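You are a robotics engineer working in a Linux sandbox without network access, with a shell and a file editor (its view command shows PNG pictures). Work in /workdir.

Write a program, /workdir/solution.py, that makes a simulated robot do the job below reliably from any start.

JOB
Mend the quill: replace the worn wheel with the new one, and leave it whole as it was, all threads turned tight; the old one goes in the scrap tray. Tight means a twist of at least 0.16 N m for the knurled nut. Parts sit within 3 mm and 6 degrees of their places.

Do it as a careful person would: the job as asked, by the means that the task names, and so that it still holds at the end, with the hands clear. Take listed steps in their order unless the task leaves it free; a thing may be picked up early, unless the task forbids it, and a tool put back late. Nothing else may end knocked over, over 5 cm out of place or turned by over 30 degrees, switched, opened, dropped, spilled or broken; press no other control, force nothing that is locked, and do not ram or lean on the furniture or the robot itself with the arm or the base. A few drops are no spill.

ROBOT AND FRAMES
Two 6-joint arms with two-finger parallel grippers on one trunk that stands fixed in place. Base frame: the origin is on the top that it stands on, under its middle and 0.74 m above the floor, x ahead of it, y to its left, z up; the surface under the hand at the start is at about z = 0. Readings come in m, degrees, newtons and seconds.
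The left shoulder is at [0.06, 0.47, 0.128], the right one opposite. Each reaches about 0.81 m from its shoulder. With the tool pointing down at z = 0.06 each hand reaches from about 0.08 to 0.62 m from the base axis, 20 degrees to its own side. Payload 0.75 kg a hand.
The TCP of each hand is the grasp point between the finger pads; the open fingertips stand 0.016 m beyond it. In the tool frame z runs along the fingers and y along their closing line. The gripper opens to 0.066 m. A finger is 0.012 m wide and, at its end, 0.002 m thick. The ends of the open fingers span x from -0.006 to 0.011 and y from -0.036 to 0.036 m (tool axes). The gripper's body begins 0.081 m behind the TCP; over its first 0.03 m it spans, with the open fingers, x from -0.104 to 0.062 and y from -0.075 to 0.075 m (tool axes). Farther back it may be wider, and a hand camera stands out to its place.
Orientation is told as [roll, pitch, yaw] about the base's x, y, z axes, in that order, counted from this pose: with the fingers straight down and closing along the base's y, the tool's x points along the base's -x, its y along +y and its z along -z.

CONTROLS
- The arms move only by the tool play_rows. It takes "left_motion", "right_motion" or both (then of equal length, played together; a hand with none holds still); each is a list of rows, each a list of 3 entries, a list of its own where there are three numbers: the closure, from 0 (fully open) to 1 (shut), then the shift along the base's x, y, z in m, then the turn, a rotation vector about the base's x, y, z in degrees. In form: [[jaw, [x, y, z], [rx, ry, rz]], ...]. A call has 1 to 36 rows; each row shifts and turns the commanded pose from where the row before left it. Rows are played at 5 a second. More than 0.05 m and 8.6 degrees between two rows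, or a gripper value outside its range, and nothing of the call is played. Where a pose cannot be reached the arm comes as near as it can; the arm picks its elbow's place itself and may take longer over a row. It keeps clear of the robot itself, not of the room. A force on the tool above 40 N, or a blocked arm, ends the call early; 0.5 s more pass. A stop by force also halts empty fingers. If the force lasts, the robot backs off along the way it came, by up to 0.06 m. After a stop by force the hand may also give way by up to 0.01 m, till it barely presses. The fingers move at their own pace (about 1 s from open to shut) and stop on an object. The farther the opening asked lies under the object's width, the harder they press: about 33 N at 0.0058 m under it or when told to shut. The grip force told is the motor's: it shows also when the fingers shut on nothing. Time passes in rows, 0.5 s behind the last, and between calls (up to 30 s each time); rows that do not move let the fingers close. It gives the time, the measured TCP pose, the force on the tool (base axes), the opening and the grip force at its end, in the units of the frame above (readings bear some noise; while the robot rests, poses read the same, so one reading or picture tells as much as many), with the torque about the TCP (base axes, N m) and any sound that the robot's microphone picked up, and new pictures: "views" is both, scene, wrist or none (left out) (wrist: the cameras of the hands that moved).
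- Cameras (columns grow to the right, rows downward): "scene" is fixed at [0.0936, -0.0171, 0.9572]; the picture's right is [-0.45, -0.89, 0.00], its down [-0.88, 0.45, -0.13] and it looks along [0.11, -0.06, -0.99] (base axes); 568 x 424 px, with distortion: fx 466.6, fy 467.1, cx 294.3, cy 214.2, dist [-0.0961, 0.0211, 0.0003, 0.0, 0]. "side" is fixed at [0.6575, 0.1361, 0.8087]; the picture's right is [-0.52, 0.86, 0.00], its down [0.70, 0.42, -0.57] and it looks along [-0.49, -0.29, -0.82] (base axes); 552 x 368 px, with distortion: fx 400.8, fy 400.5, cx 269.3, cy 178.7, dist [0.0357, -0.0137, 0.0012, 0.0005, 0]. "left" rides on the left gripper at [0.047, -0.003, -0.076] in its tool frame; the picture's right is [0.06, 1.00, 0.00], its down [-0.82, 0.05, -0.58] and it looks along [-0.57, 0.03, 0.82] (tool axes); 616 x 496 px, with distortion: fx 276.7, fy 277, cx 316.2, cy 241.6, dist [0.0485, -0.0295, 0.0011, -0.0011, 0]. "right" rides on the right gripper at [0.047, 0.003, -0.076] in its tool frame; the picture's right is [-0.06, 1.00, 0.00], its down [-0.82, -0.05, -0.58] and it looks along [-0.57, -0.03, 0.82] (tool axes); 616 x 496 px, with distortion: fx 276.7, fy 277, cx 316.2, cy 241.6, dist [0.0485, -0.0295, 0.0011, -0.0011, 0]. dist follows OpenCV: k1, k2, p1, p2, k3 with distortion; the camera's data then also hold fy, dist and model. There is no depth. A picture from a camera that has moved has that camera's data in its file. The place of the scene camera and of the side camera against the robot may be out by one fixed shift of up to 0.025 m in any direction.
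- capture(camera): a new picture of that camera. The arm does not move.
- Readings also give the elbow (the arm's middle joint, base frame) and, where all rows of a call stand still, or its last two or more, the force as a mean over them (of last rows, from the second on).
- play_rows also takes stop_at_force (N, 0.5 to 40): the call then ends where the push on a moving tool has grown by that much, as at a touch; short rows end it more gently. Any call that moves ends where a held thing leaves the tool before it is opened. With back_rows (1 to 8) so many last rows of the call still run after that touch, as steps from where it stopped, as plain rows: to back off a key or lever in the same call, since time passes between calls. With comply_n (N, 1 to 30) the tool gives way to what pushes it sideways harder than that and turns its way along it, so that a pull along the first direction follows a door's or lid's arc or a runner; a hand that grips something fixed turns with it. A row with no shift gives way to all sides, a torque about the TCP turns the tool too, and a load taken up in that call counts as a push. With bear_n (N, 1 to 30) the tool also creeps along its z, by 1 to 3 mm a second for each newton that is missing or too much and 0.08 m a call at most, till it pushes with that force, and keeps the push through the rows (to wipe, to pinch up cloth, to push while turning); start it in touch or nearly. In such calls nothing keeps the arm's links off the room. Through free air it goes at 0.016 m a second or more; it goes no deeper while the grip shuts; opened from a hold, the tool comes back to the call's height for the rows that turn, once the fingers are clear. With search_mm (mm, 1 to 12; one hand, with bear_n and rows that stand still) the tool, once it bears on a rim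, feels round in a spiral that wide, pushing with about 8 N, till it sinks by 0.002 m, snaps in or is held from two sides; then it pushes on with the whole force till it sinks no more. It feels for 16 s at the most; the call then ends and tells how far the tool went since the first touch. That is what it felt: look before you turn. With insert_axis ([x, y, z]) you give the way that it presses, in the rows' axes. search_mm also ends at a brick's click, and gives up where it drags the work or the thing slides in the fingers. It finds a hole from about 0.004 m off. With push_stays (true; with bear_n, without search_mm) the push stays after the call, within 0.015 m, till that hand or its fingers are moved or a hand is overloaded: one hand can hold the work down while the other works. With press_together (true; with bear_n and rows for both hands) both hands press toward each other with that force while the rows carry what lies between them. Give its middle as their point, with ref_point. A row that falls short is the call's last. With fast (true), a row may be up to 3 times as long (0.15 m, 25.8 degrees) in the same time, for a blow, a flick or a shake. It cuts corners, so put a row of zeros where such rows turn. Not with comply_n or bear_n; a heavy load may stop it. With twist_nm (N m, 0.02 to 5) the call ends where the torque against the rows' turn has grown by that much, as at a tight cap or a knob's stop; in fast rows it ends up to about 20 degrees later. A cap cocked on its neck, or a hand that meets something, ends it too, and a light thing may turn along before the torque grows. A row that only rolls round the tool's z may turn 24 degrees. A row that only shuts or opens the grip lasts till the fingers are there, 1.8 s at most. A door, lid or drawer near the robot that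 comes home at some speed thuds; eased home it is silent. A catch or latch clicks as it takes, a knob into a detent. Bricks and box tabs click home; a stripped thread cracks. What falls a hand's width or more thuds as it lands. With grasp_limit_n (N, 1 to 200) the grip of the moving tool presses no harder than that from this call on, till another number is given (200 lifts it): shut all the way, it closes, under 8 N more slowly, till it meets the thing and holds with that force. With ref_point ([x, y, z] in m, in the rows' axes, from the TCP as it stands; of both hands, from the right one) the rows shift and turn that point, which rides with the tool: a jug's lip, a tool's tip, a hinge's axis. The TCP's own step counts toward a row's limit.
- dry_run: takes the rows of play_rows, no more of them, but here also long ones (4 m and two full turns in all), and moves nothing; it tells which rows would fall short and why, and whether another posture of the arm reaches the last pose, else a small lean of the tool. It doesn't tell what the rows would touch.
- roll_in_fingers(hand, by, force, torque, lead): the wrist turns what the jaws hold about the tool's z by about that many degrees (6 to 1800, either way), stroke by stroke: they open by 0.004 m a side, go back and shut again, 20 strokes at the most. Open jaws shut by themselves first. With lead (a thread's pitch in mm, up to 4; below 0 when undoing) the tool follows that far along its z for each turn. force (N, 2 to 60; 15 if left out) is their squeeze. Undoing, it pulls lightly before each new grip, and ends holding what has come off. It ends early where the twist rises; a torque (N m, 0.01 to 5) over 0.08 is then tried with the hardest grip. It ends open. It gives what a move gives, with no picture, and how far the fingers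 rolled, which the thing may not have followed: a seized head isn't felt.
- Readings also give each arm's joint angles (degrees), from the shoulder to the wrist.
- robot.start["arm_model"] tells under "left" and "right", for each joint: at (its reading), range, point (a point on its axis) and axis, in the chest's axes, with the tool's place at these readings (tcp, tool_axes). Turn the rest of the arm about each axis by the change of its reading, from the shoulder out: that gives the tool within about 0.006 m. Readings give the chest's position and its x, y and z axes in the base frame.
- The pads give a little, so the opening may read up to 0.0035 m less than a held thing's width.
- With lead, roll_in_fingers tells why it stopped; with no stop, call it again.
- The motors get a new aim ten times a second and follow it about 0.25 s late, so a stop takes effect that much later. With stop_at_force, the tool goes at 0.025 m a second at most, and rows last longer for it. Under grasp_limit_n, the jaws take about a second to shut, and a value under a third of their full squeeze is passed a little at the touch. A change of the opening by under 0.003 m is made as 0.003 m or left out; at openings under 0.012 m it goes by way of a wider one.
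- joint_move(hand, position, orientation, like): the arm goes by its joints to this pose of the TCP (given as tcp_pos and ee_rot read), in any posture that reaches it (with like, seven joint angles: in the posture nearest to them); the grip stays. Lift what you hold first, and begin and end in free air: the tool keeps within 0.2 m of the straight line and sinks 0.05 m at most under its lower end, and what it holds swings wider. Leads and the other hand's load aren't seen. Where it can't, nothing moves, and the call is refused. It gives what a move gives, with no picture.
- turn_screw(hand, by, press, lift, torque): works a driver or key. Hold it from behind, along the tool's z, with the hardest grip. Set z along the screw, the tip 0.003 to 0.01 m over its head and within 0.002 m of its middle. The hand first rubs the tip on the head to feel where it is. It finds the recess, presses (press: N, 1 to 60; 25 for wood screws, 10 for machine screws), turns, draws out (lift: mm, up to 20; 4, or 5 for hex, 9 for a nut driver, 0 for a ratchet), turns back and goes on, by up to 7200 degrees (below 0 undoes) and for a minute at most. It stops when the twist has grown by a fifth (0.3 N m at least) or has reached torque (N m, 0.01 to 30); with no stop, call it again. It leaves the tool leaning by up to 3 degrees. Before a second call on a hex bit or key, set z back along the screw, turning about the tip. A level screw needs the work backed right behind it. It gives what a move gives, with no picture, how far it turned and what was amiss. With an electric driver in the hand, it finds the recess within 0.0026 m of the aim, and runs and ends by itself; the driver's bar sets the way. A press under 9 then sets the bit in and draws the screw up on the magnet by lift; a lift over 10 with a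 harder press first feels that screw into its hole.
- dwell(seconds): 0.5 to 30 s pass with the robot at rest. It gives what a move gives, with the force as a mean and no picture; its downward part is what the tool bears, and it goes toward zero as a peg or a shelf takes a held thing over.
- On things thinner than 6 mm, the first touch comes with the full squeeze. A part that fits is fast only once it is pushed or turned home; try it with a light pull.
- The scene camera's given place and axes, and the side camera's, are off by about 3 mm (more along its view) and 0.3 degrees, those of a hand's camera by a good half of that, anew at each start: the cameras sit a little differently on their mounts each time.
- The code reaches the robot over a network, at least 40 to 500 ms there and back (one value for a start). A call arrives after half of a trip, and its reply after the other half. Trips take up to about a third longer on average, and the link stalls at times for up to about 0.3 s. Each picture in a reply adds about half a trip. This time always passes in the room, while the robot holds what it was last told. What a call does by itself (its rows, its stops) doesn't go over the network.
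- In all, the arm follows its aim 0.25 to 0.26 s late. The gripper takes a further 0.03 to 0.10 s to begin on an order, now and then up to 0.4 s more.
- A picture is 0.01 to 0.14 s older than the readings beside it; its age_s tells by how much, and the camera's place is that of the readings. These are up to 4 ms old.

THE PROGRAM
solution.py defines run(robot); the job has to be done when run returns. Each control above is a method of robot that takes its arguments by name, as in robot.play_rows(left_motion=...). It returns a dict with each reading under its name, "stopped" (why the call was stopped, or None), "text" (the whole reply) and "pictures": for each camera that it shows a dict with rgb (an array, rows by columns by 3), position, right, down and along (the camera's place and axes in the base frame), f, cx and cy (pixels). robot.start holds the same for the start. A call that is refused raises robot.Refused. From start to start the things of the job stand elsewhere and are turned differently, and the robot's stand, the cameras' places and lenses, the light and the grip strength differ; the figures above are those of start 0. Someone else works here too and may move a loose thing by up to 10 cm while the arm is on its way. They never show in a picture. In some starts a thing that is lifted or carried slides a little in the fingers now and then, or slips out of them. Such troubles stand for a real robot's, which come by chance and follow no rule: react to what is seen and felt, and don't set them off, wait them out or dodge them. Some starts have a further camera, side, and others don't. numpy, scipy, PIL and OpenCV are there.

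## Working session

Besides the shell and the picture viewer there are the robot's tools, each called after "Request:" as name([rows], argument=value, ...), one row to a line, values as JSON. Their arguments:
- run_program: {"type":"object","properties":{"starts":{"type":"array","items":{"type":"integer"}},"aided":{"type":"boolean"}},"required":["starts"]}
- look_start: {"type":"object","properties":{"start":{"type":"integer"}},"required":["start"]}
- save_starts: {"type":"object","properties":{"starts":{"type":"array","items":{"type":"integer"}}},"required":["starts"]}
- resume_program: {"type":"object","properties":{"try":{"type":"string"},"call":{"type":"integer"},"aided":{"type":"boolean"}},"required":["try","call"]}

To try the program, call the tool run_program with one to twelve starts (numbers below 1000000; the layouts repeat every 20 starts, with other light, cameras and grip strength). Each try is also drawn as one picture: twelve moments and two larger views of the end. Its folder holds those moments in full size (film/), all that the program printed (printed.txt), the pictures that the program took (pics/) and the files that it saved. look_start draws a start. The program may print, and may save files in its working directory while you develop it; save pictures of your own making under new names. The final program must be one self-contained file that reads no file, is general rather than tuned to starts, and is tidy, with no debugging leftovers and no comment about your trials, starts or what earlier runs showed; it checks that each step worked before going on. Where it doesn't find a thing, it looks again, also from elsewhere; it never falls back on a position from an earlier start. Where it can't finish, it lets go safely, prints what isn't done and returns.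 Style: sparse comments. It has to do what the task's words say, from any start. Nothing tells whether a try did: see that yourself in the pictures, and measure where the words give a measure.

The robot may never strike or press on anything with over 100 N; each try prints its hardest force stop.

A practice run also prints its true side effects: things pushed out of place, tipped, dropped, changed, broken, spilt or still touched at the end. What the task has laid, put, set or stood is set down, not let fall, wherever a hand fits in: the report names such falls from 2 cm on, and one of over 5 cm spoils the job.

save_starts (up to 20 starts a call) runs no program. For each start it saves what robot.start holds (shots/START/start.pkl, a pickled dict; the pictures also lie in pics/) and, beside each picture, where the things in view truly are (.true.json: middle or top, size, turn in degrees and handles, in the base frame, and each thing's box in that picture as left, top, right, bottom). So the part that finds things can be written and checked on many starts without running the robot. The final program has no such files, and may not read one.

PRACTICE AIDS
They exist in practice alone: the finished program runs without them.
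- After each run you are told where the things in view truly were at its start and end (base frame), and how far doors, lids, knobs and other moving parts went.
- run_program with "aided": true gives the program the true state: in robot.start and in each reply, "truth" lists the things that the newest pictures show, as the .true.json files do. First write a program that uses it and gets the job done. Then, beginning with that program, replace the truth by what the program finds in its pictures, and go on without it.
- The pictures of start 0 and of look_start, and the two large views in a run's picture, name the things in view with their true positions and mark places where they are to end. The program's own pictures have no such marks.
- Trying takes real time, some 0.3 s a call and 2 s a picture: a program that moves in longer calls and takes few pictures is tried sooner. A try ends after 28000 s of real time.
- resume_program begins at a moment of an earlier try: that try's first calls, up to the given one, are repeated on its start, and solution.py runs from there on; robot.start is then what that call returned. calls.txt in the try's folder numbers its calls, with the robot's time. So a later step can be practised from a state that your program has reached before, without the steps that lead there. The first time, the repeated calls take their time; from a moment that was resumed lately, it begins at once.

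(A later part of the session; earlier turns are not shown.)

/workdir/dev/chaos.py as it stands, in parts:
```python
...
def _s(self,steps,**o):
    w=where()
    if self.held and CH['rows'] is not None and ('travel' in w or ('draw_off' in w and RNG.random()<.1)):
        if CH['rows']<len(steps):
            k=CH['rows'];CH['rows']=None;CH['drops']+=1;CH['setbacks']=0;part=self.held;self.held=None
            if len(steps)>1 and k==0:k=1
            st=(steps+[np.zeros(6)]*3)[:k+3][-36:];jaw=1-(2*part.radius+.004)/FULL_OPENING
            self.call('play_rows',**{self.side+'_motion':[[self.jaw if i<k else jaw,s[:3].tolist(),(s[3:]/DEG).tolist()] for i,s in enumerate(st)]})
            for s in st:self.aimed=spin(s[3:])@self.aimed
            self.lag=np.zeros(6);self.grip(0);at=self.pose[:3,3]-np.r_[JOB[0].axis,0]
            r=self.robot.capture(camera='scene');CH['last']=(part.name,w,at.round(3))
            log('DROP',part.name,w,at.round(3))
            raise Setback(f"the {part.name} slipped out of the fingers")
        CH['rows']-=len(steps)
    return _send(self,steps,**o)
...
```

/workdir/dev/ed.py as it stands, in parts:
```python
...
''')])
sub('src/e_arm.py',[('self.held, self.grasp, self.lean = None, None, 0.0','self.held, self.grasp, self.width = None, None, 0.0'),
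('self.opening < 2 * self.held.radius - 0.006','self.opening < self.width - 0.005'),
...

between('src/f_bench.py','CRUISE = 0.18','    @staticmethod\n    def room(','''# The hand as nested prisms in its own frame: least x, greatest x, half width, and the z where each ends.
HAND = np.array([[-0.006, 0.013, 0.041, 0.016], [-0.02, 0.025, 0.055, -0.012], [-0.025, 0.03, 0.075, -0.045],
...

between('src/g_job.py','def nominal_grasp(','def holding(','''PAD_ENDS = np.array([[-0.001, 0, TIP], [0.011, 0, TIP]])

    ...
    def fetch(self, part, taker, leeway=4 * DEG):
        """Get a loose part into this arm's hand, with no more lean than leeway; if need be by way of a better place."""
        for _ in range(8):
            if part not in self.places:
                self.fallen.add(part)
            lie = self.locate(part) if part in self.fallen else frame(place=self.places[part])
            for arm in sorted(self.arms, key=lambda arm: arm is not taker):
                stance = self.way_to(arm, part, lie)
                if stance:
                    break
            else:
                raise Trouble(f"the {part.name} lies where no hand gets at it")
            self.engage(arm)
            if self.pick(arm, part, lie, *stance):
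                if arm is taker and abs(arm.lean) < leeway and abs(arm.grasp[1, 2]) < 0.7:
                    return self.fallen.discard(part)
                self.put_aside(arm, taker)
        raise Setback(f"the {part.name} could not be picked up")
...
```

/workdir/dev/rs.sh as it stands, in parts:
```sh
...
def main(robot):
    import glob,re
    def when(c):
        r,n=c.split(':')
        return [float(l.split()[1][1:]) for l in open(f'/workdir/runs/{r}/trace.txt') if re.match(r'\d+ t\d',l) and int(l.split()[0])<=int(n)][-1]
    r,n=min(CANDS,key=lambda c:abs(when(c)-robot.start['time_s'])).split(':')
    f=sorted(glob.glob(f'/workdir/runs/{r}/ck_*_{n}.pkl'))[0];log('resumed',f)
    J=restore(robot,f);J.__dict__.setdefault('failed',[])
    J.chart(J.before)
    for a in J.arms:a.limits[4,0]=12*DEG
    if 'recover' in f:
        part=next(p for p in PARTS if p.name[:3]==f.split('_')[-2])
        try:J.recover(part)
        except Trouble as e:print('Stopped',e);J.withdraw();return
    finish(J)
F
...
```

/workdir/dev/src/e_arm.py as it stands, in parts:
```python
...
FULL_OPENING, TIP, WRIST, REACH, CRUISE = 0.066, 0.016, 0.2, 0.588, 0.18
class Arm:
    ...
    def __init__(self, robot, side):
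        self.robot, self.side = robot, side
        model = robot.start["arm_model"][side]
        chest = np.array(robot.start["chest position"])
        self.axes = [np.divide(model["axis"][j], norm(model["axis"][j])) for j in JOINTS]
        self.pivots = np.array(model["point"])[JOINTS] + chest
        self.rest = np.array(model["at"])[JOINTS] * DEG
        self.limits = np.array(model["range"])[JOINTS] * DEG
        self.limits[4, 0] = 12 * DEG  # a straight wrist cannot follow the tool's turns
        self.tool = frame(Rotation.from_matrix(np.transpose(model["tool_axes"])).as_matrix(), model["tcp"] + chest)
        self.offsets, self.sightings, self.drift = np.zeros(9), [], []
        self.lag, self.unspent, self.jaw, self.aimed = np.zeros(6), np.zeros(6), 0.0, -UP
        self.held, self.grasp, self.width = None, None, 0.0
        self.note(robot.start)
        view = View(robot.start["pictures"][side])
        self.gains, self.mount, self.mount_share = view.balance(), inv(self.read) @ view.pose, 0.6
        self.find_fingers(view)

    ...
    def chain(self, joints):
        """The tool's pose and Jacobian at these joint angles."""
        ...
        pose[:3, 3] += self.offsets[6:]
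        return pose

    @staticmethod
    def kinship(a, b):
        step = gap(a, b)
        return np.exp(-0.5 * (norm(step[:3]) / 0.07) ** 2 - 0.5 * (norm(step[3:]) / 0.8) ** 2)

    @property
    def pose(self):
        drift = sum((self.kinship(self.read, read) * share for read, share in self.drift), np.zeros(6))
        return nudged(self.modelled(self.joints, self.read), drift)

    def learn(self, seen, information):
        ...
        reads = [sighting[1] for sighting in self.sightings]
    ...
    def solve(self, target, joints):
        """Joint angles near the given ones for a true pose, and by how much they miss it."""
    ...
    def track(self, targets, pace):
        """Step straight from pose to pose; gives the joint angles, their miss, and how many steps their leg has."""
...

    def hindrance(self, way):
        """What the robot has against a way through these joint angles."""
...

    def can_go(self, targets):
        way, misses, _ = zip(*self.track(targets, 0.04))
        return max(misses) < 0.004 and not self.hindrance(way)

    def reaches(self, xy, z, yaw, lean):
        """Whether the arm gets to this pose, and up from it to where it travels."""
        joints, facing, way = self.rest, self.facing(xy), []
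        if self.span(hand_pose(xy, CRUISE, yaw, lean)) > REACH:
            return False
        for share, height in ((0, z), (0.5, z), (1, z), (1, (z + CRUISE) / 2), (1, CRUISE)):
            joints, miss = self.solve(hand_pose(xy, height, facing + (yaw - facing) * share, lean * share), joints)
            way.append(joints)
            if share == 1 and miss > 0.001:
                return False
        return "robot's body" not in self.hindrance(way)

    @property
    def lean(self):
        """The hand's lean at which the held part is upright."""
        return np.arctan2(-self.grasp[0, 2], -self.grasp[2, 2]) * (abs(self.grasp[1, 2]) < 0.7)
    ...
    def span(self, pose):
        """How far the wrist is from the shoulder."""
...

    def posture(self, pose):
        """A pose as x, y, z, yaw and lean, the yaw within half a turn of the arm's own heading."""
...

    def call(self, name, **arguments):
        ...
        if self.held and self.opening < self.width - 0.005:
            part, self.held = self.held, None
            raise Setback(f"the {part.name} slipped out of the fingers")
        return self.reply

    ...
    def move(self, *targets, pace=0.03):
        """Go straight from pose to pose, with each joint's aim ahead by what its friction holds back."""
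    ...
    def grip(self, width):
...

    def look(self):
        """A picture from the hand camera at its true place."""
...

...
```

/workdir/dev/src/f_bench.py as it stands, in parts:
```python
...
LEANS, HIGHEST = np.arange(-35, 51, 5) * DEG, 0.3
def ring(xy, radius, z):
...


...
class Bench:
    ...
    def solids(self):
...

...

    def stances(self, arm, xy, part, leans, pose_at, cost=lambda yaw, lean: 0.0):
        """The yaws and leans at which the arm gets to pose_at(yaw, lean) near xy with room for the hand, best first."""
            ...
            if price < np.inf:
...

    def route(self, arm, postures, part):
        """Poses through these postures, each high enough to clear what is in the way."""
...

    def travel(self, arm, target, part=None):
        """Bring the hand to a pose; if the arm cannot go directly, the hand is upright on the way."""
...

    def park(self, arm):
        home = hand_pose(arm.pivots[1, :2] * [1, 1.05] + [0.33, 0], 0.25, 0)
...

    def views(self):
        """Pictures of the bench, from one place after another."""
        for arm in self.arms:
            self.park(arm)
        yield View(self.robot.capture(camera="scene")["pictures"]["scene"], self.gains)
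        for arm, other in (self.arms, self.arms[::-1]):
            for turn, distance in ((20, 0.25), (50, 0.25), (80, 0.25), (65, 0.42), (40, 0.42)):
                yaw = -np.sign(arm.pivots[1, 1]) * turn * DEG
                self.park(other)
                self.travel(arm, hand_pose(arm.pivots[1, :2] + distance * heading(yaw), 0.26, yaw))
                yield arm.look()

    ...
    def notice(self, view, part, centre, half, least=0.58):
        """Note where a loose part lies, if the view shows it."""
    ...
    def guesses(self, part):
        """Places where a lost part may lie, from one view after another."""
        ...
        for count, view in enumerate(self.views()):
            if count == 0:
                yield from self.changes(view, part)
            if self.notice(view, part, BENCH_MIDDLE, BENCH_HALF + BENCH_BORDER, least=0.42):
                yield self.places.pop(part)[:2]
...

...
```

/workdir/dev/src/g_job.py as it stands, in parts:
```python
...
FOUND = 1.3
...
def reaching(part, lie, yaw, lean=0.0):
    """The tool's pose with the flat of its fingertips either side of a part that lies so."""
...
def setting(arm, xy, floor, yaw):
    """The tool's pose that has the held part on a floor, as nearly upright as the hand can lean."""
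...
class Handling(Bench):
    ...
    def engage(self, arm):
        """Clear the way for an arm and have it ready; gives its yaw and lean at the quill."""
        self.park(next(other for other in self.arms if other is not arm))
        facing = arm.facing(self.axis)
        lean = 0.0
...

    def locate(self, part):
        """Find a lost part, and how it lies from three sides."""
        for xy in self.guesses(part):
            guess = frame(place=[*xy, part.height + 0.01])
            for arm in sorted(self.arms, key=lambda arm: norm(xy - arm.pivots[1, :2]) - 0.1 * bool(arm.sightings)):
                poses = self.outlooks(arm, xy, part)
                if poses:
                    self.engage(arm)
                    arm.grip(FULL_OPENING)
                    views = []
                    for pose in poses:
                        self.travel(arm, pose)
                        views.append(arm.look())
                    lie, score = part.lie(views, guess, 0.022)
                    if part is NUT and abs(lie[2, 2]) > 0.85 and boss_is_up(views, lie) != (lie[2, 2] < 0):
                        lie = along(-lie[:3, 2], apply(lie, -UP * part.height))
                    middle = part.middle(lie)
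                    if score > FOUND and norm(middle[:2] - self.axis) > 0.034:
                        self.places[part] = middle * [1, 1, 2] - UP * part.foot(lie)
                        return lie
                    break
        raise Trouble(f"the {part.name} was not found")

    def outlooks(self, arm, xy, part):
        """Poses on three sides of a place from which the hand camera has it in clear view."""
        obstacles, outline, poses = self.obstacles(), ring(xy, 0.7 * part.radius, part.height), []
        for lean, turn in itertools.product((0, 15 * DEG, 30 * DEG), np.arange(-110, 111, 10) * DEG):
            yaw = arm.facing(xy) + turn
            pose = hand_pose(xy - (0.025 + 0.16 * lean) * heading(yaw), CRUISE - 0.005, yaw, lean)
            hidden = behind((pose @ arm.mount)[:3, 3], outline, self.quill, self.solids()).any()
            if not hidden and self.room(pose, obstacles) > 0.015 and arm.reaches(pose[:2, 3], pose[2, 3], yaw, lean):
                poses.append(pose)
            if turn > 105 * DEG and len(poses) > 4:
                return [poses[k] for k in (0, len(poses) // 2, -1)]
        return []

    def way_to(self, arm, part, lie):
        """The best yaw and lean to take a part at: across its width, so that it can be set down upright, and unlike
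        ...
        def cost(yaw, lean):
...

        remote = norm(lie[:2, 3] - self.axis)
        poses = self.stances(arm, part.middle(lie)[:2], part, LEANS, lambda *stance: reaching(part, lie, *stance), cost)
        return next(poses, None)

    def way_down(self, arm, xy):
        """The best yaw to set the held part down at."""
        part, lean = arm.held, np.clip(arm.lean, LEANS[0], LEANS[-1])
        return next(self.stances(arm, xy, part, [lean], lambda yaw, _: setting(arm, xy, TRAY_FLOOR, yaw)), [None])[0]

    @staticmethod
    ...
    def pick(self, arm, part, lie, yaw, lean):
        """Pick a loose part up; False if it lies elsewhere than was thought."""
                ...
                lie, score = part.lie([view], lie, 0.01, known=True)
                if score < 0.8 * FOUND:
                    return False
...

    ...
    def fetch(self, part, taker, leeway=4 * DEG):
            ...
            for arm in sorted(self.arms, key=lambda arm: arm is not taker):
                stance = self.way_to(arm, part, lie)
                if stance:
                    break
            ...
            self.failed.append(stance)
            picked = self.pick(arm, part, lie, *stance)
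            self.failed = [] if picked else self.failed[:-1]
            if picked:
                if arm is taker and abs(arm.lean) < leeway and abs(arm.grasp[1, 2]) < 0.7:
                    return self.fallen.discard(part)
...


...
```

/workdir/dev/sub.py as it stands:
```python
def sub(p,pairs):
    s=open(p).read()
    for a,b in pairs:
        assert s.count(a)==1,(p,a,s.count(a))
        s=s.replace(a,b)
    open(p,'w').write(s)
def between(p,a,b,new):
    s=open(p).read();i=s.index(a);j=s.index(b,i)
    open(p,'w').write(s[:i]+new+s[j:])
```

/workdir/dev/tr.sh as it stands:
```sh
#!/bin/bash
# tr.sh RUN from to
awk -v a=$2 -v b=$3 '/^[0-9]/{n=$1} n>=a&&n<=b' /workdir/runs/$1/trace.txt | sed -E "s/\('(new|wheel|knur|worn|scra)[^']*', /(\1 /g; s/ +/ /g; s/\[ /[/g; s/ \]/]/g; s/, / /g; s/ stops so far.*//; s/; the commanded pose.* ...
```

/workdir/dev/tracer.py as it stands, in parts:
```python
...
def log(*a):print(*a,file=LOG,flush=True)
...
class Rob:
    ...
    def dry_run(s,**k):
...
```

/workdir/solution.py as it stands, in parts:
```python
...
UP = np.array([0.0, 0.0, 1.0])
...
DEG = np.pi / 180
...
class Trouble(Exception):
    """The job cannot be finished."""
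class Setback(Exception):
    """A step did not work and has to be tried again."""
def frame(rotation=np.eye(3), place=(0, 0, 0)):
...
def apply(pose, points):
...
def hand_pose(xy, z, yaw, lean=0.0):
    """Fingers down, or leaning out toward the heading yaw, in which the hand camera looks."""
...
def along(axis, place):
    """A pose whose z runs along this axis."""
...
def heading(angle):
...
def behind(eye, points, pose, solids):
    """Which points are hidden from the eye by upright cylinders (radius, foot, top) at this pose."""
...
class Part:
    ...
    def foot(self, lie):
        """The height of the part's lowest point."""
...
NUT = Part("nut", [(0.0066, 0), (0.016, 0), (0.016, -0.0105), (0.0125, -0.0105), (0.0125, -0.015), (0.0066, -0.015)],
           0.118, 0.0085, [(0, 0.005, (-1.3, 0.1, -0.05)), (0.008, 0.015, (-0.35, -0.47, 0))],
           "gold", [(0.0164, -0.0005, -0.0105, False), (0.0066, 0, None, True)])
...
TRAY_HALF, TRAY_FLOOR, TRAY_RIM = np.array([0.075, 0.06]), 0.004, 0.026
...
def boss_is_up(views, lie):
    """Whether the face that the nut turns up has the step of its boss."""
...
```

```bash
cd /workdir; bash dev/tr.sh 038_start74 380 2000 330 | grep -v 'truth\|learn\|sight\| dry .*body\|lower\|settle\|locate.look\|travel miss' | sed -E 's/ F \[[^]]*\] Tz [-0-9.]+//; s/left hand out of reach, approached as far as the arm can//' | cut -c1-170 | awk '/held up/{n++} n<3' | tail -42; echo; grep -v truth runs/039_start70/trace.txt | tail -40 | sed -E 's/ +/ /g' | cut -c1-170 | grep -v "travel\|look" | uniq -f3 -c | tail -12
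```

```text
 lie nut mid [-136.3 4.7 7.2] axis [-0. 0.01 -1.] tilt 180 score 2.35
 way_to [-64. 50.]
569 t597 l fit_on.fetch.pick.grip tcp [-156.7 -10.9 173.3] yaw 31 tilt [1. 1.8] op 0.054 0.0 
571 t601 l fetch.pick.travel.move tcp [-138. 12.6 94.7] yaw -65 tilt [17.9 -38.9] op 0.054 0.1 
572 t602 l fit_on.fetch.pick.look tcp [-138. 13. 94.3] yaw -65 tilt [17.8 -39.] op 0.054 0.0 
 lie nut mid [-137.7 0.8 8.9] axis [0.03 -0.08 -1.] tilt 175 score 1.66
574 t604 l fetch.pick.travel.move tcp [-140.7 5.2 43.5] yaw -64 tilt [19.3 -39.] op 0.054 0.1 
575 t605 l fit_on.fetch.pick.look tcp [-141.2 5.5 42.3] yaw -64 tilt [19.2 -39.1] op 0.054 0.1 
 lie nut mid [-139.7 1.2 10.] axis [-0. -0.03 -1.] tilt 178 score 1.00
599 t610 l fit_on.fetch.locate.grip tcp [-141.5 6.1 41.] yaw -64 tilt [19.2 -39.] op 0.066 0.1 
601 t617 l fetch.locate.travel.move tcp [-109. -1.5 183.3] yaw -189 tilt [-1.4 1.] op 0.066 0.1 
604 t621 l fetch.locate.travel.move tcp [-143.4 29. 167.8] yaw -79 tilt [0.1 1.3] op 0.066 0.1 
607 t626 l fetch.locate.travel.move tcp [-157.3 -9.3 173.8] yaw 31 tilt [1.1 2.] op 0.066 0.1 
 lie nut mid [-136.4 4.5 7.1] axis [-0.01 0.01 -1.] tilt 179 score 2.32
 way_to [-64. 50.]
614 t631 l fit_on.fetch.pick.grip tcp [-157.7 -10.3 173.9] yaw 31 tilt [1. 2.] op 0.054 0.1 
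616 t635 l fetch.pick.travel.move tcp [-138.3 13.9 95.8] yaw -64 tilt [18. -38.8] op 0.054 0.1 
617 t636 l fit_on.fetch.pick.look tcp [-138.2 14.1 95.6] yaw -65 tilt [17.9 -38.9] op 0.054 0.1 
 lie nut mid [-137.6 0.5 8.5] axis [0.03 -0.09 -1.] tilt 175 score 1.62
619 t638 l fetch.pick.travel.move tcp [-140.7 6.5 44.8] yaw -64 tilt [19.2 -39.] op 0.054 0.0 
620 t639 l fit_on.fetch.pick.look tcp [-140.7 6.5 43.6] yaw -64 tilt [19. -39.1] op 0.054 0.0 
 lie nut mid [-139.5 1.1 9.9] axis [-0.01 -0.03 -1.] tilt 178 score 1.02
644 t645 l fit_on.fetch.locate.grip tcp [-140.5 7.8 42.2] yaw -64 tilt [19.2 -38.8] op 0.066 0.1 
646 t652 l fetch.locate.travel.move tcp [-109.2 -3.6 183.8] yaw -189 tilt [-1.5 0.8] op 0.066 0.0 
649 t656 l fetch.locate.travel.move tcp [-141.8 29.3 165.1] yaw -79 tilt [-0.3 1.2] op 0.066 0.1 
652 t661 l fetch.locate.travel.move tcp [-157.8 -9.8 173.3] yaw 31 tilt [1.1 2.] op 0.066 0.2 
 lie nut mid [-136.4 4.8 7.1] axis [0. 0.01 -1.] tilt 180 score 2.34
 way_to [-94. 50.]
658 t666 l fit_on.fetch.pick.grip tcp [-158.7 -10.8 174.1] yaw 31 tilt [1.2 1.9] op 0.054 0.1 
660 t672 l fetch.pick.travel.move tcp [-136.2 13.5 90.2] yaw -95 tilt [-4.9 -42.2] op 0.054 0.0 
661 t673 l fit_on.fetch.pick.look tcp [-136.2 13.8 89.8] yaw -95 tilt [-4.8 -42.2] op 0.054 0.0 
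 lie nut mid [-139. 2. 8.2] axis [-0.01 -0.09 -1.] tilt 175 score 1.87
663 t675 l fetch.pick.travel.move tcp [-137.5 8.3 46.4] yaw -94 tilt [-3. -43.6] op 0.054 0.0 
664 t676 l fit_on.fetch.pick.look tcp [-137.6 8.4 45.5] yaw -94 tilt [-2.9 -43.7] op 0.054 0.0 
 lie nut mid [-139.7 1.7 9.1] axis [-0.03 -0.02 -1.] tilt 178 score 1.27
672 t684 l pick.take.close_on.relax tcp [-138.5 6.6 23.2] yaw -93 tilt [-2.6 -44.1] op 0.054 0.1 
673 t686 l pick.take.close_on.grip tcp [-138.5 5.8 24.2] yaw -93 tilt [-2.7 -44.3] op 0.0309 33.2 
674 t687 l fetch.pick.lift.move tcp [-137.6 6.9 62.6] yaw -93 tilt [-2.5 -44.3] foot [-137.8 2.9 55.] ax [-0.1 -1.3] op 0.0309 32.7 
!!! Trying again: the left arm was held up on its way
=== checkpoint recover_nut_675 call 675
!!! Trying again: the left arm was held up on its way
=== checkpoint recover_nut_676 call 676

     16 1244 dry left hand would fall short: row 1, 2 (row 1: the arm would meet the robot's body; short by 0.082 m and 44.0 degrees; another posture of the arm reache
      1 1260 dry left hand would fall short: row 1, 2, 3 (row 1: the arm would meet the robot's body; short by 0.082 m and 44.0 degrees; another posture of the arm rea
     11 1261 dry left hand would fall short: row 1, 2 (row 1: the arm would meet the robot's body; short by 0.082 m and 44.0 degrees; another posture of the arm reache
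      1 1272 dry left hand would fall short: row 1, 2, 3 (row 1: the arm would meet the robot's body; short by 0.082 m and 44.0 degrees; another posture of the arm rea
      4 1273 dry left hand would fall short: row 1, 2 (row 1: the arm would meet the robot's body; short by 0.082 m and 44.0 degrees; another posture of the arm reache
      1 1277 dry left hand would fall short: row 1, 2, 3 (row 1: the arm would meet the robot's body; short by 0.082 m and 44.0 degrees; another posture of the arm rea
      2  way_to None
      1 !!! Stopped the nut lies where no hand gets at it
      1 !!! ['fitting the nut', 'tightening the nut']
```

```bash
cd /workdir/dev; python3 - <<'F'
from sub import *
between('src/e_arm.py',"    def hindrance(self","    @property\n    def lean",'''    def can_go(self, targets):
        """Whether the joints can follow this way, and the robot lets them."""
        way, misses, _ = zip(*self.track(targets, 0.04))
        poses = [self.read] + [self.chain(joints)[0] for joints in way[::-(len(way) // 36 + 1)][::-1]]
        motion = self.motion(list(map(gap, poses, poses[1:])))
        return max(misses) < 0.004 and "fall short" not in self.robot.dry_run(**motion)["text"]

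    def reaches(self, xy, z, yaw, lean):
        """Whether the arm gets to this pose with its wrist well bent, and up from it to where it travels."""
        joints, facing = self.rest, self.facing(xy)
        if self.span(hand_pose(xy, CRUISE, yaw, lean)) > REACH:
            return False
        for share, height in ((0, z), (0.5, z), (1, z), (1, (z + CRUISE) / 2), (1, CRUISE)):
            joints, miss = self.solve(hand_pose(xy, height, facing + (yaw - facing) * share, lean * share), joints)
            if share == 1 and (miss > 0.001 or joints[4] < 25 * DEG or abs(joints[3]) > 100 * DEG):
                return False
        return True

''')
between('src/f_bench.py',"    def travel(self","    def park(self",'''    def legs(self, arm, target, part=None):
        """The moves that bring the hand to a pose: directly, or else upright on the way. None if neither can be made."""
        start, end = arm.posture(arm.pose), arm.posture(target)
        upright = [np.r_[x, y, max(z, 0.1), yaw, 0] for x, y, z, yaw, _ in (start, end)]
        for postures in ([start, end], [start, *upright, end]):
            first, *way, last = self.route(arm, postures, part)
            rise = [first] if first[2, 3] > start[2] + 0.01 else []
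            way += [last, target] if last[2, 3] > end[2] + 0.005 else [target]
            if norm((end - start)[:2]) < 0.02 and abs(end - start)[3:].max() < 20 * DEG:
                rise, way = [], [target]
            if arm.can_go(rise + way):
                return [leg for leg in (rise, way) if leg]
        return None

    def travel(self, arm, target, part=None):
        legs = self.legs(arm, target, part)
        if not legs or not all(arm.move(*leg, pace=0.04) for leg in legs):
            raise Setback(f"the {arm.side} arm was held up on its way")

''')
between('src/f_bench.py',"    def stances(self","    def route(self",'''    def stance(self, arm, xy, part, leans, pose_at, cost=lambda yaw, lean: 0.0):
        """The best yaw and lean at which the arm gets to pose_at(yaw, lean) near xy with room for the hand, or None."""
        obstacles, facing, options = self.obstacles(but=part), arm.facing(xy), []
        obstacles = obstacles[norm(obstacles[:, :2] - xy, axis=1) < 0.35]
        for turn, lean in itertools.product(np.arange(-160, 161, 5) * DEG, leans):
            price = cost(facing + turn, lean) + 0.004 * abs(turn) + 0.02 * max(abs(turn) - 2, 0)
            if price < np.inf:
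                pose = pose_at(facing + turn, lean)
                room = self.room(pose, np.vstack([obstacles, -UP]))
                if room > 0.002:
                    options.append((price - min(room, 0.02), facing + turn, lean, pose[2, 3]))
        within = ((yaw, lean) for _, yaw, lean, z in sorted(options) if arm.reaches(xy, z, yaw, lean))
        return next((stance for stance in itertools.islice(within, 60) if self.legs(arm, pose_at(*stance), part)), None)

''')
between('src/g_job.py',"    def locate(self","    def way_to(self",'''    def locate(self, part):
        """Find a lost part, and how it lies."""
        for xy in self.guesses(part):
            arms = sorted(self.arms, key=lambda arm: norm(xy - arm.pivots[1, :2]) - 0.1 * bool(arm.sightings))
            views = next(filter(None, (self.look_round(arm, xy, part) for arm in arms)), None)
            if views:
                lie, score = part.lie(views, frame(place=[*xy, part.height + 0.01]), 0.022)
                if part is NUT and abs(lie[2, 2]) > 0.85 and boss_is_up(views, lie) != (lie[2, 2] < 0):
                    lie = along(-lie[:3, 2], apply(lie, -UP * part.height))
                middle = part.middle(lie)
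                if score > FOUND and norm(middle[:2] - self.axis) > 0.034:
                    self.places[part] = middle * [1, 1, 2] - UP * part.foot(lie)
                    return lie
        raise Trouble(f"the {part.name} was not found")

    def look_round(self, arm, xy, part):
        """Clear views of a place from three sides, if the arm can have them."""
        obstacles, outline, poses, views = self.obstacles(), ring(xy, 0.7 * part.radius, part.height), [], []
        for lean in (0, 15 * DEG, 30 * DEG):
            for yaw in arm.facing(xy) + np.arange(-110, 111, 10) * DEG if len(poses) < 5 else ():
                pose = hand_pose(xy - (0.025 + 0.16 * lean) * heading(yaw), CRUISE - 0.005, yaw, lean)
                hidden = behind((pose @ arm.mount)[:3, 3], outline, self.quill, self.solids()).any()
                if not hidden and self.room(pose, obstacles) > 0.015 and arm.reaches(pose[:2, 3], pose[2, 3], yaw, lean):
                    poses.append(pose)
        if len(poses) >= 5:
            self.engage(arm)
            arm.grip(FULL_OPENING)
            middle = len(poses) // 2
            for side in (poses[:middle], poses[middle:-1], poses[:middle:-1]):
                pose = next((pose for pose in side if self.legs(arm, pose)), None)
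                if pose is not None:
                    self.travel(arm, pose)
                    views.append(arm.look())
        return views

''')
sub('src/g_job.py',[
("""        poses = self.stances(arm, part.middle(lie)[:2], part, LEANS, lambda *stance: reaching(part, lie, *stance), cost)
        return next(poses, None)
""","""        return self.stance(arm, part.middle(lie)[:2], part, LEANS, lambda *stance: reaching(part, lie, *stance), cost)
"""),
("""        part, lean = arm.held, np.clip(arm.lean, LEANS[0], LEANS[-1])
        return next(self.stances(arm, xy, part, [lean], lambda yaw, _: setting(arm, xy, TRAY_FLOOR, yaw)), [None])[0]
""","""        lean = np.clip(arm.lean, LEANS[0], LEANS[-1])
        stance = self.stance(arm, xy, arm.held, [lean], lambda yaw, _: setting(arm, xy, TRAY_FLOOR, yaw))
        return stance and stance[0]
"""),
("""                stance = self.way_to(arm, part, lie)
""","""                self.park(self.other(arm))
                stance = self.way_to(arm, part, lie)
"""),
("        self.park(next(other for other in self.arms if other is not arm))\n","        self.park(self.other(arm))\n"),
("""            picked = self.pick(arm, part, lie, *stance)
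            self.failed = [] if picked else self.failed[:-1]
            if picked:
""","""            if self.pick(arm, part, lie, *stance):
                self.failed = []
"""),
("                if score < 0.8 * FOUND:","                if score < (0.6 if above < 0.07 else 0.8) * FOUND:"),
])
sub('src/f_bench.py',[
("""    def park(self, arm):""","""    def other(self, arm):
        return self.arms[arm is self.arms[0]]

    def park(self, arm):"""),
("""        for arm, other in (self.arms, self.arms[::-1]):
""","""        for arm in self.arms:
"""),
("                self.park(other)\n","                self.park(self.other(arm))\n"),
])
F
grep -n "stances\|outlooks" src/*.py tracer.py; ./rs.sh 025_start63:423 025_start74:86 025_start70:113; python3 -c "import ast;ast.parse(open('/workdir/solution.py').read())"
```

```text
src/d_parts.py:77:        distances = norm(view.pose[:3, 3] - middles, axis=1)
src/d_parts.py:78:        sights = (view.pose[:3, 3] - middles) / distances[:, None]
src/d_parts.py:98:        return 1.5 * within - 1.2 * around + (rims + flanks) * distances / (2 * np.pi * self.radius * view.focal[0])
```

Request:
resume_program(try="runs/025_start74", call=86, aided=true)

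```text
start 74: the program ran to its end; ended at 804 s after 502 calls; force stops 0; side effects: none; picture: runs/040_start74/film.png
truly, at the start (base frame, m): new wheel middle [0.297, 0.291, 0.016], turned -51.0 degrees; wheel flange middle [0.265, 0.1, 0.113], turned -90.0 degrees; knurled nut middle [0.265, 0.1, 0.126], turned -90.0 degrees; worn wheel middle [0.265, 0.1, 0.092], turned -90.0 degrees; scrap tray top [0.401, -0.159, 0.004], turned -66.0 degrees; scrap tray middle [0.401, -0.159, 0.013], turned -66.0 degrees; leaflet middle [0.557, 0.215, 0.133], turned -78.0 degrees
truly, at the end (base frame, m): new wheel middle [0.265, 0.1, 0.092], turned -71.0 degrees; wheel flange middle [0.265, 0.1, 0.113], turned -90.0 degrees; knurled nut middle [0.265, 0.1, 0.126], turned -93.0 degrees; worn wheel middle [0.402, -0.154, 0.02], turned -148.0 degrees; scrap tray top [0.403, -0.158, 0.004], turned -65.0 degrees; dust mask middle [0.62, 0.59, 0.032], turned -65.0 degrees; leaflet middle [0.557, 0.215, 0.133], turned -78.0 degrees; tape measure middle [0.64, -0.37, 0.033], turned -120.0 degrees; scrap tray middle [0.403, -0.158, 0.013], turned -65.0 degrees; torch middle [0.63, -0.78, 0.022], turned -78.0 degrees
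[]
```

Request:
resume_program(try="runs/025_start70", call=113, aided=true)

```text
start 70: the program ran to its end; ended at 1098 s after 597 calls; force stops 0; side effects: none; picture: runs/041_start70/film.png
truly, at the start (base frame, m): new wheel middle [0.248, 0.239, 0.016], turned 79.0 degrees; wheel flange middle [0.265, 0.1, 0.113], turned -90.0 degrees; knurled nut middle [0.265, 0.1, 0.126], turned -90.0 degrees; worn wheel middle [0.265, 0.1, 0.092], turned -90.0 degrees; scrap tray top [0.163, -0.08, 0.004], turned -71.0 degrees; leaflet middle [0.509, 0.166, 0.133], turned -86.0 degrees
truly, at the end (base frame, m): new wheel middle [0.265, 0.1, 0.092], turned 116.0 degrees; wheel flange middle [0.265, 0.1, 0.113], turned -86.0 degrees; knurled nut middle [-0.017, 0.097, 0.008], turned -7.0 degrees; worn wheel middle [0.155, -0.077, 0.02], turned -139.0 degrees; scrap tray top [0.164, -0.077, 0.004], turned -71.0 degrees; dust mask middle [0.62, 0.59, 0.032], turned -65.0 degrees; tape measure middle [0.64, -0.37, 0.033], turned -120.0 degrees; leaflet middle [0.509, 0.166, 0.133], turned -86.0 degrees
Trying again: the new wheel could not be made out
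Trying again: the nut slipped out of the fingers
Stopped the nut was not found
['fitting the nut', 'tightening the nut']
```

```bash
cd /workdir; N=$(grep -n 'could not be made out' runs/041_start70/trace.txt | head -1 | cut -d: -f1); sed -n "$((N-12)),$((N+1))p" runs/041_start70/trace.txt | sed -E "s/ +/ /g; s/\('(new|wheel|knur|worn|scra)[^']*', /(\1 /g" | cut -c1-190; N=$(grep -n 'nut slipped' runs/041_start70/trace.txt | head -1 | cut -d: -f1); sed -n "$((N-24)),\$p" runs/041_start70/trace.txt | grep -v 'truth\| dry \|locate.*\(travel\|look\|grip\)\|look_round\|views\|travel miss\|notice nut False' | sed -E "s/ +/ /g" | cut -c1-190 | head -50
```

```text
 way_to [-32. 0.]
364 t574 l fit_on.fetch.pick.grip tcp [111.4 382.8 253.1] yaw -0 tilt [ 0.1 -0. ] F [-0.7 -0.5 0.5] Tz 0.0 op 0.066 0.1 
366 t578 l fetch.pick.travel.move tcp [-19.9 144.6 101. ] yaw -31 tilt [0.4 0.3] F [-1. 2.1 3.9] Tz 0.01 op 0.066 0.2 
 travel miss [-1.15 4.37 1.04 0.25 -0.45 0.23]
367 t579 l fit_on.fetch.pick.look tcp [-19.9 143.9 100.2] yaw -32 tilt [0.4 0.3] F [-1.1 2.7 2.6] Tz 0.03 op 0.066 0.0 
 truth [(new [0.248, 0.239, 0.016], 0), (wheel [0.132, 0.13, 0.005], 0), (knur [-0.019, 0.116, 0.008], 0), (worn [0.155, -0.077, 0.02], 0), (scra [0.164, -0.077, 0.013], 0)]
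 notice new wheel True [0.257 0.25 0.032]
369 t580 l fetch.pick.travel.move tcp [-20.4 141. 66.4] yaw -32 tilt [0.1 0. ] F [ 0.6 -1.5 5.4] Tz -0.03 op 0.066 0.1 
 travel miss [-2.64 1.81 2.37 0.02 -0.11 -0.17]
370 t582 l fit_on.fetch.pick.look tcp [-20.3 141.1 65.3] yaw -32 tilt [0.1 0. ] F [ 0.7 -1.4 6.1] Tz -0.01 op 0.066 0.2 
 truth [(new [0.29, 0.273, 0.016], 0), (wheel [0.132, 0.13, 0.005], 0), (knur [-0.019, 0.116, 0.008], 0), (worn [0.155, -0.077, 0.02], 0), (scra [0.164, -0.077, 0.013], 0)]
 fit new wheel moved [5.76 6.53 1.33 0. 0. 0. ] share 0.08
!!! Trying again: the new wheel could not be made out
=== checkpoint recover_new_370 call 370
 way_to [-173. 0.]
515 t759 l fit_on.fetch.pick.grip tcp [-268.6 1.7 176.7] yaw -213 tilt [-1.4 2.4] F [ 1. 7.5 -1.1] Tz 0.01 op 0.0541 0.1 
517 t762 l fetch.pick.travel.move tcp [-286.5 17.2 98.6] yaw -173 tilt [1.4 0.5] F [ 0. -1.5 5.4] Tz 0.03 op 0.0541 0.0 
518 t763 l fit_on.fetch.pick.look tcp [-286.4 17.4 97.2] yaw -173 tilt [1.4 0.5] F [-0.6 -1.6 5.2] Tz 0.01 op 0.0541 0.1 
 lie nut mid [-286.6 15.5 10.3] axis [-0. 0. 1.] tilt 0 score 2.15
520 t766 l fetch.pick.travel.move tcp [-287.3 16.4 51.7] yaw -172 tilt [-0.1 -0.1] F [-2. -0.8 4.9] Tz -0.05 op 0.0541 0.1 
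521 t767 l fit_on.fetch.pick.look tcp [-287.2 16.7 50.8] yaw -172 tilt [-0.1 0. ] F [-0.9 -1.9 5.2] Tz 0.0 op 0.0541 0.1 
 lie nut mid [-287.1 15.5 10.7] axis [ 0.03 -0. 1. ] tilt 2 score 2.10
522 t769 l pick.take.come_round.settle tcp [-289. 16. 42.2] yaw -173 tilt [0. 0.4] F [2.6 8. 2.3] Tz 0.07 op 0.0541 0.2 
523 t770 l take.come_round.lower.move tcp [-288.9 16. 35.3] yaw -173 tilt [0. 0.1] F [-1.4 -2.3 4.5] Tz 0.09 op 0.0541 0.1 
524 t772 l take.come_round.lower.move tcp [-288.7 15.8 29.6] yaw -173 tilt [-0. -0.2] F [-1.3 -2.4 6.2] Tz 0.05 op 0.0541 0.1 
525 t773 l take.come_round.lower.move tcp [-288.3 17. 26.5] yaw -173 tilt [0. 0.3] F [0.3 5.7 3. ] Tz 0.02 op 0.0541 0.0 
 lower left -1.0
526 t774 l fetch.pick.take.settle tcp [-288.6 14.8 24.8] yaw -173 tilt [-0. -0.2] F [0.4 4.3 4.1] Tz 0.04 op 0.0541 0.1 
527 t775 l pick.take.close_on.relax tcp [-288.6 13.7 24.7] yaw -173 tilt [ 0. -0.5] F [ 0.5 -4.8 2. ] Tz 0.07 op 0.0541 0.0 
528 t777 l pick.take.close_on.grip tcp [-288.6 13.7 24.6] yaw -173 tilt [ 0.1 -0.5] F [ 1.4 0.5 -0.3] Tz 0.02 op 0.0307 30.9 
529 t778 l fetch.pick.lift.move tcp [-289. 13.3 61.5] yaw -173 tilt [-0. -0.3] foot [-287.5 13.4 40.1] ax [1.7 0.5] F [-1.8 0.2 -8. ] Tz -0.03 op 0.0307 31.1 
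=== checkpoint slide_on_nut_529 call 529
531 t780 l fit_on.slide_on.travel.move tcp [-287.6 10.9 180.1] yaw -173 tilt [-0. -0.2] F [ 0.5 -1.1 0.4] Tz 0.02 op 0.0 23.7 stopped in row 3 (left hand): the held thing left the tool; the 
!!! Trying again: the nut slipped out of the fingers
=== checkpoint recover_nut_531 call 531
533 t786 l check.inspect.travel.move tcp [ 0.2 -2. 166.4] yaw -61 tilt [-1.1 1.4] F [-6.9 11.6 -3.7] Tz -0.04 op 0.0 24.4 
534 t788 l recover.check.inspect.grip tcp [ 1.5 -2.1 166.7] yaw -61 tilt [-1. 1.4] F [-5.5 11.3 -5. ] Tz 0.01 op 0.0463 0.0 
535 t789 l check.inspect.sight.look tcp [ 1.6 -2.2 166.8] yaw -61 tilt [-1. 1.4] F [-5.6 10.9 -2.3] Tz 0.02 op 0.0463 0.0 
 learn surprise [-0.31 -0.97 0.09 0.34 -0.15 0. ]
 sight True
 fit nut moved [-0.04 -0.31 16.34 -0. -0. 0. ] share 0.07
537 t791 l check.inspect.travel.move tcp [ 2.5 -3. 178.3] yaw -61 tilt [-1.1 1.5] F [-0.9 2.7 -6.3] Tz 0.0 op 0.0463 0.0 
538 t793 l check.inspect.travel.move tcp [ -3.6 2.7 178.5] yaw -22 tilt [1.1 1.1] F [ 7.7 -14.4 3.3] Tz 0.0 op 0.0463 0.0 
539 t794 l check.inspect.sight.look tcp [ -3.8 2.6 178.6] yaw -22 tilt [1.2 1.1] F [ 5.7 -10.4 1.4] Tz 0.0 op 0.0463 0.1 
 learn surprise [ 0.67 -1.07 -0.01 0.4 0.2 0.03]
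 sight True
 fit nut moved [ 0.05 0.14 8.28 0. -0. 0. ] share 0.09
 inspect nut None
542 capture
 changes []
 lie nut mid [57.1 28.5 23.6] axis [-0.99 -0.13 -0. ] tilt 90 score 0.13
 lie nut mid [47.5 49.8 15.1] axis [-0.81 -0.59 -0. ] tilt 90 score 0.19
 lie nut mid [34.1 61.3 19. ] axis [-0.37 -0.93 0.02] tilt 89 score 0.19
 lie nut mid [-40.5 14.1 16.2] axis [-0.98 0.05 -0.21] tilt 102 score 0.59
 lie nut mid [-42.7 6.6 18.7] axis [-0.96 0.02 -0.29] tilt 107 score 0.62
 lie nut mid [-41.6 -14.6 16.9] axis [-0.96 -0.02 -0.26] tilt 105 score 0.61
 lie nut mid [-36. -56.6 15.1] axis [ 0.23 0.97 -0.02] tilt 91 score 0.25
 lie nut mid [ 37.5 -58.3 15.8] axis [-0.49 0.87 0. ] tilt 90 score 0.20
 notice nut True [ 0.171 -0.093 0.015]
657 t1006 l engage.park.travel.move tcp [113.5 387.5 247.8] yaw -0 tilt [-0. 0.1] F [-8.9 -0.6 -5.3] Tz -0.03 op 0.066 0.1 
 lie nut mid [ -91.9 -190.6 20.2] axis [-0.87 0.5 0.03] tilt 88 score 0.60
 notice nut True [ 0.169 -0.052 0.015]
 lie nut mid [-112.2 -180.6 16.4] axis [-0.39 -0.29 -0.88] tilt 151 score 0.35
!!! Stopped the nut was not found
```

```bash
cd /workdir/dev; python3 - <<'F'
from sub import *
between('src/g_job.py',"    def locate(self","    def look_round(self",'''    def locate(self, part):
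        """Find a lost part, and how it lies."""
        for xy in self.guesses(part):
            for _ in range(2):
                arms = sorted(self.arms, key=lambda arm: norm(xy - arm.pivots[1, :2]) - 0.1 * bool(arm.sightings))
                views = next(filter(None, (self.look_round(arm, xy, part) for arm in arms)), [])
                lie = self.recognise(views, xy, part) if views else None
                if lie is not None:
                    return lie
                if not any(self.notice(view, part, xy, 0.12) for view in views):
                    break
                xy = self.places.pop(part)[:2]
        raise Trouble(f"the {part.name} was not found")

    def recognise(self, views, xy, part):
        lie, score = part.lie(views, frame(place=[*xy, part.height + 0.01]), 0.022)
        if part is NUT and abs(lie[2, 2]) > 0.85 and boss_is_up(views, lie) != (lie[2, 2] < 0):
            lie = along(-lie[:3, 2], apply(lie, -UP * part.height))
        middle = part.middle(lie)
        if score < FOUND or norm(middle[:2] - self.axis) < 0.034:
            return None
        self.places[part] = middle * [1, 1, 2] - UP * part.foot(lie)
        return lie

''')
sub('src/e_arm.py',[("""            part, self.held = self.held, None
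""","""            part, self.held = self.held, None
            self.lost[part] = self.pose[:2, 3]
"""),
("self.held, self.grasp, self.width = None, None, 0.0","self.held, self.grasp, self.width, self.lost = None, None, 0.0, {}")])
sub('src/f_bench.py',[("""            if count == 0:
                yield from self.axis""","""            if count == 0:
                yield from [arm.lost[part] for arm in self.arms if part in arm.lost]
                yield from self.axis""")])
sub('rs.sh',[("for a in J.arms:a.limits[4,0]=12*DEG","for a in J.arms:a.limits[4,0]=12*DEG;a.__dict__.setdefault('lost',{})")])
sub('chaos.py',[("            log('DROP'","            self.lost[part]=self.pose[:2,3];log('DROP'")])
F
./build.sh tracer.py; cp ../solution.py /tmp/s.py; ./build.sh; cp ../solution.py /workdir/dev/good_plain_$(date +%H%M).py; cp /tmp/s.py ../solution.py
```

```text
(no output)
```

Request:
run_program(starts=[100], aided=false)

```text
start 100: the program ran to its end; ended at 564 s after 426 calls; force stops 0; side effects: none; picture: runs/042_start100/film.png
truly, at the start (base frame, m): new wheel middle [0.254, 0.09, 0.016], turned -34.0 degrees; wheel flange middle [0.265, -0.05, 0.113], turned -90.0 degrees; knurled nut middle [0.265, -0.05, 0.126], turned -90.0 degrees; worn wheel middle [0.265, -0.05, 0.092], turned -90.0 degrees; scrap tray top [0.228, -0.232, 0.004], turned -60.0 degrees; scrap tray middle [0.228, -0.232, 0.013], turned -60.0 degrees; leaflet middle [0.558, -0.137, 0.133], turned -103.0 degrees; tape measure middle [0.64, -0.52, 0.033], turned -120.0 degrees
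truly, at the end (base frame, m): new wheel middle [0.265, -0.05, 0.092], turned -11.0 degrees; wheel flange middle [0.265, -0.05, 0.113], turned -91.0 degrees; knurled nut middle [0.265, -0.05, 0.126], turned 165.0 degrees; worn wheel middle [0.23, -0.236, 0.02], turned -100.0 degrees; scrap tray top [0.228, -0.232, 0.004], turned -60.0 degrees; dust mask middle [0.62, 0.44, 0.032], turned -65.0 degrees; tape measure middle [0.64, -0.52, 0.033], turned -120.0 degrees; scrap tray middle [0.228, -0.232, 0.013], turned -60.0 degrees; leaflet middle [0.558, -0.137, 0.133], turned -103.0 degrees; desk calendar middle [0.63, 0.82, 0.065], turned -105.0 degrees
The quill is mended and the worn wheel is in the scrap tray.
```

```bash
cd /workdir; ls dev/good_plain_*; tail -3 solution.py | cut -c1-120
```

```text
dev/good_plain_0102.py
def run(robot):
    try:main(Rob(robot))
    finally:pickle.dump(SHOTS,open('shots.pkl','wb'));pickle.dump(MOVES,open('moves.pkl','wb'))
```

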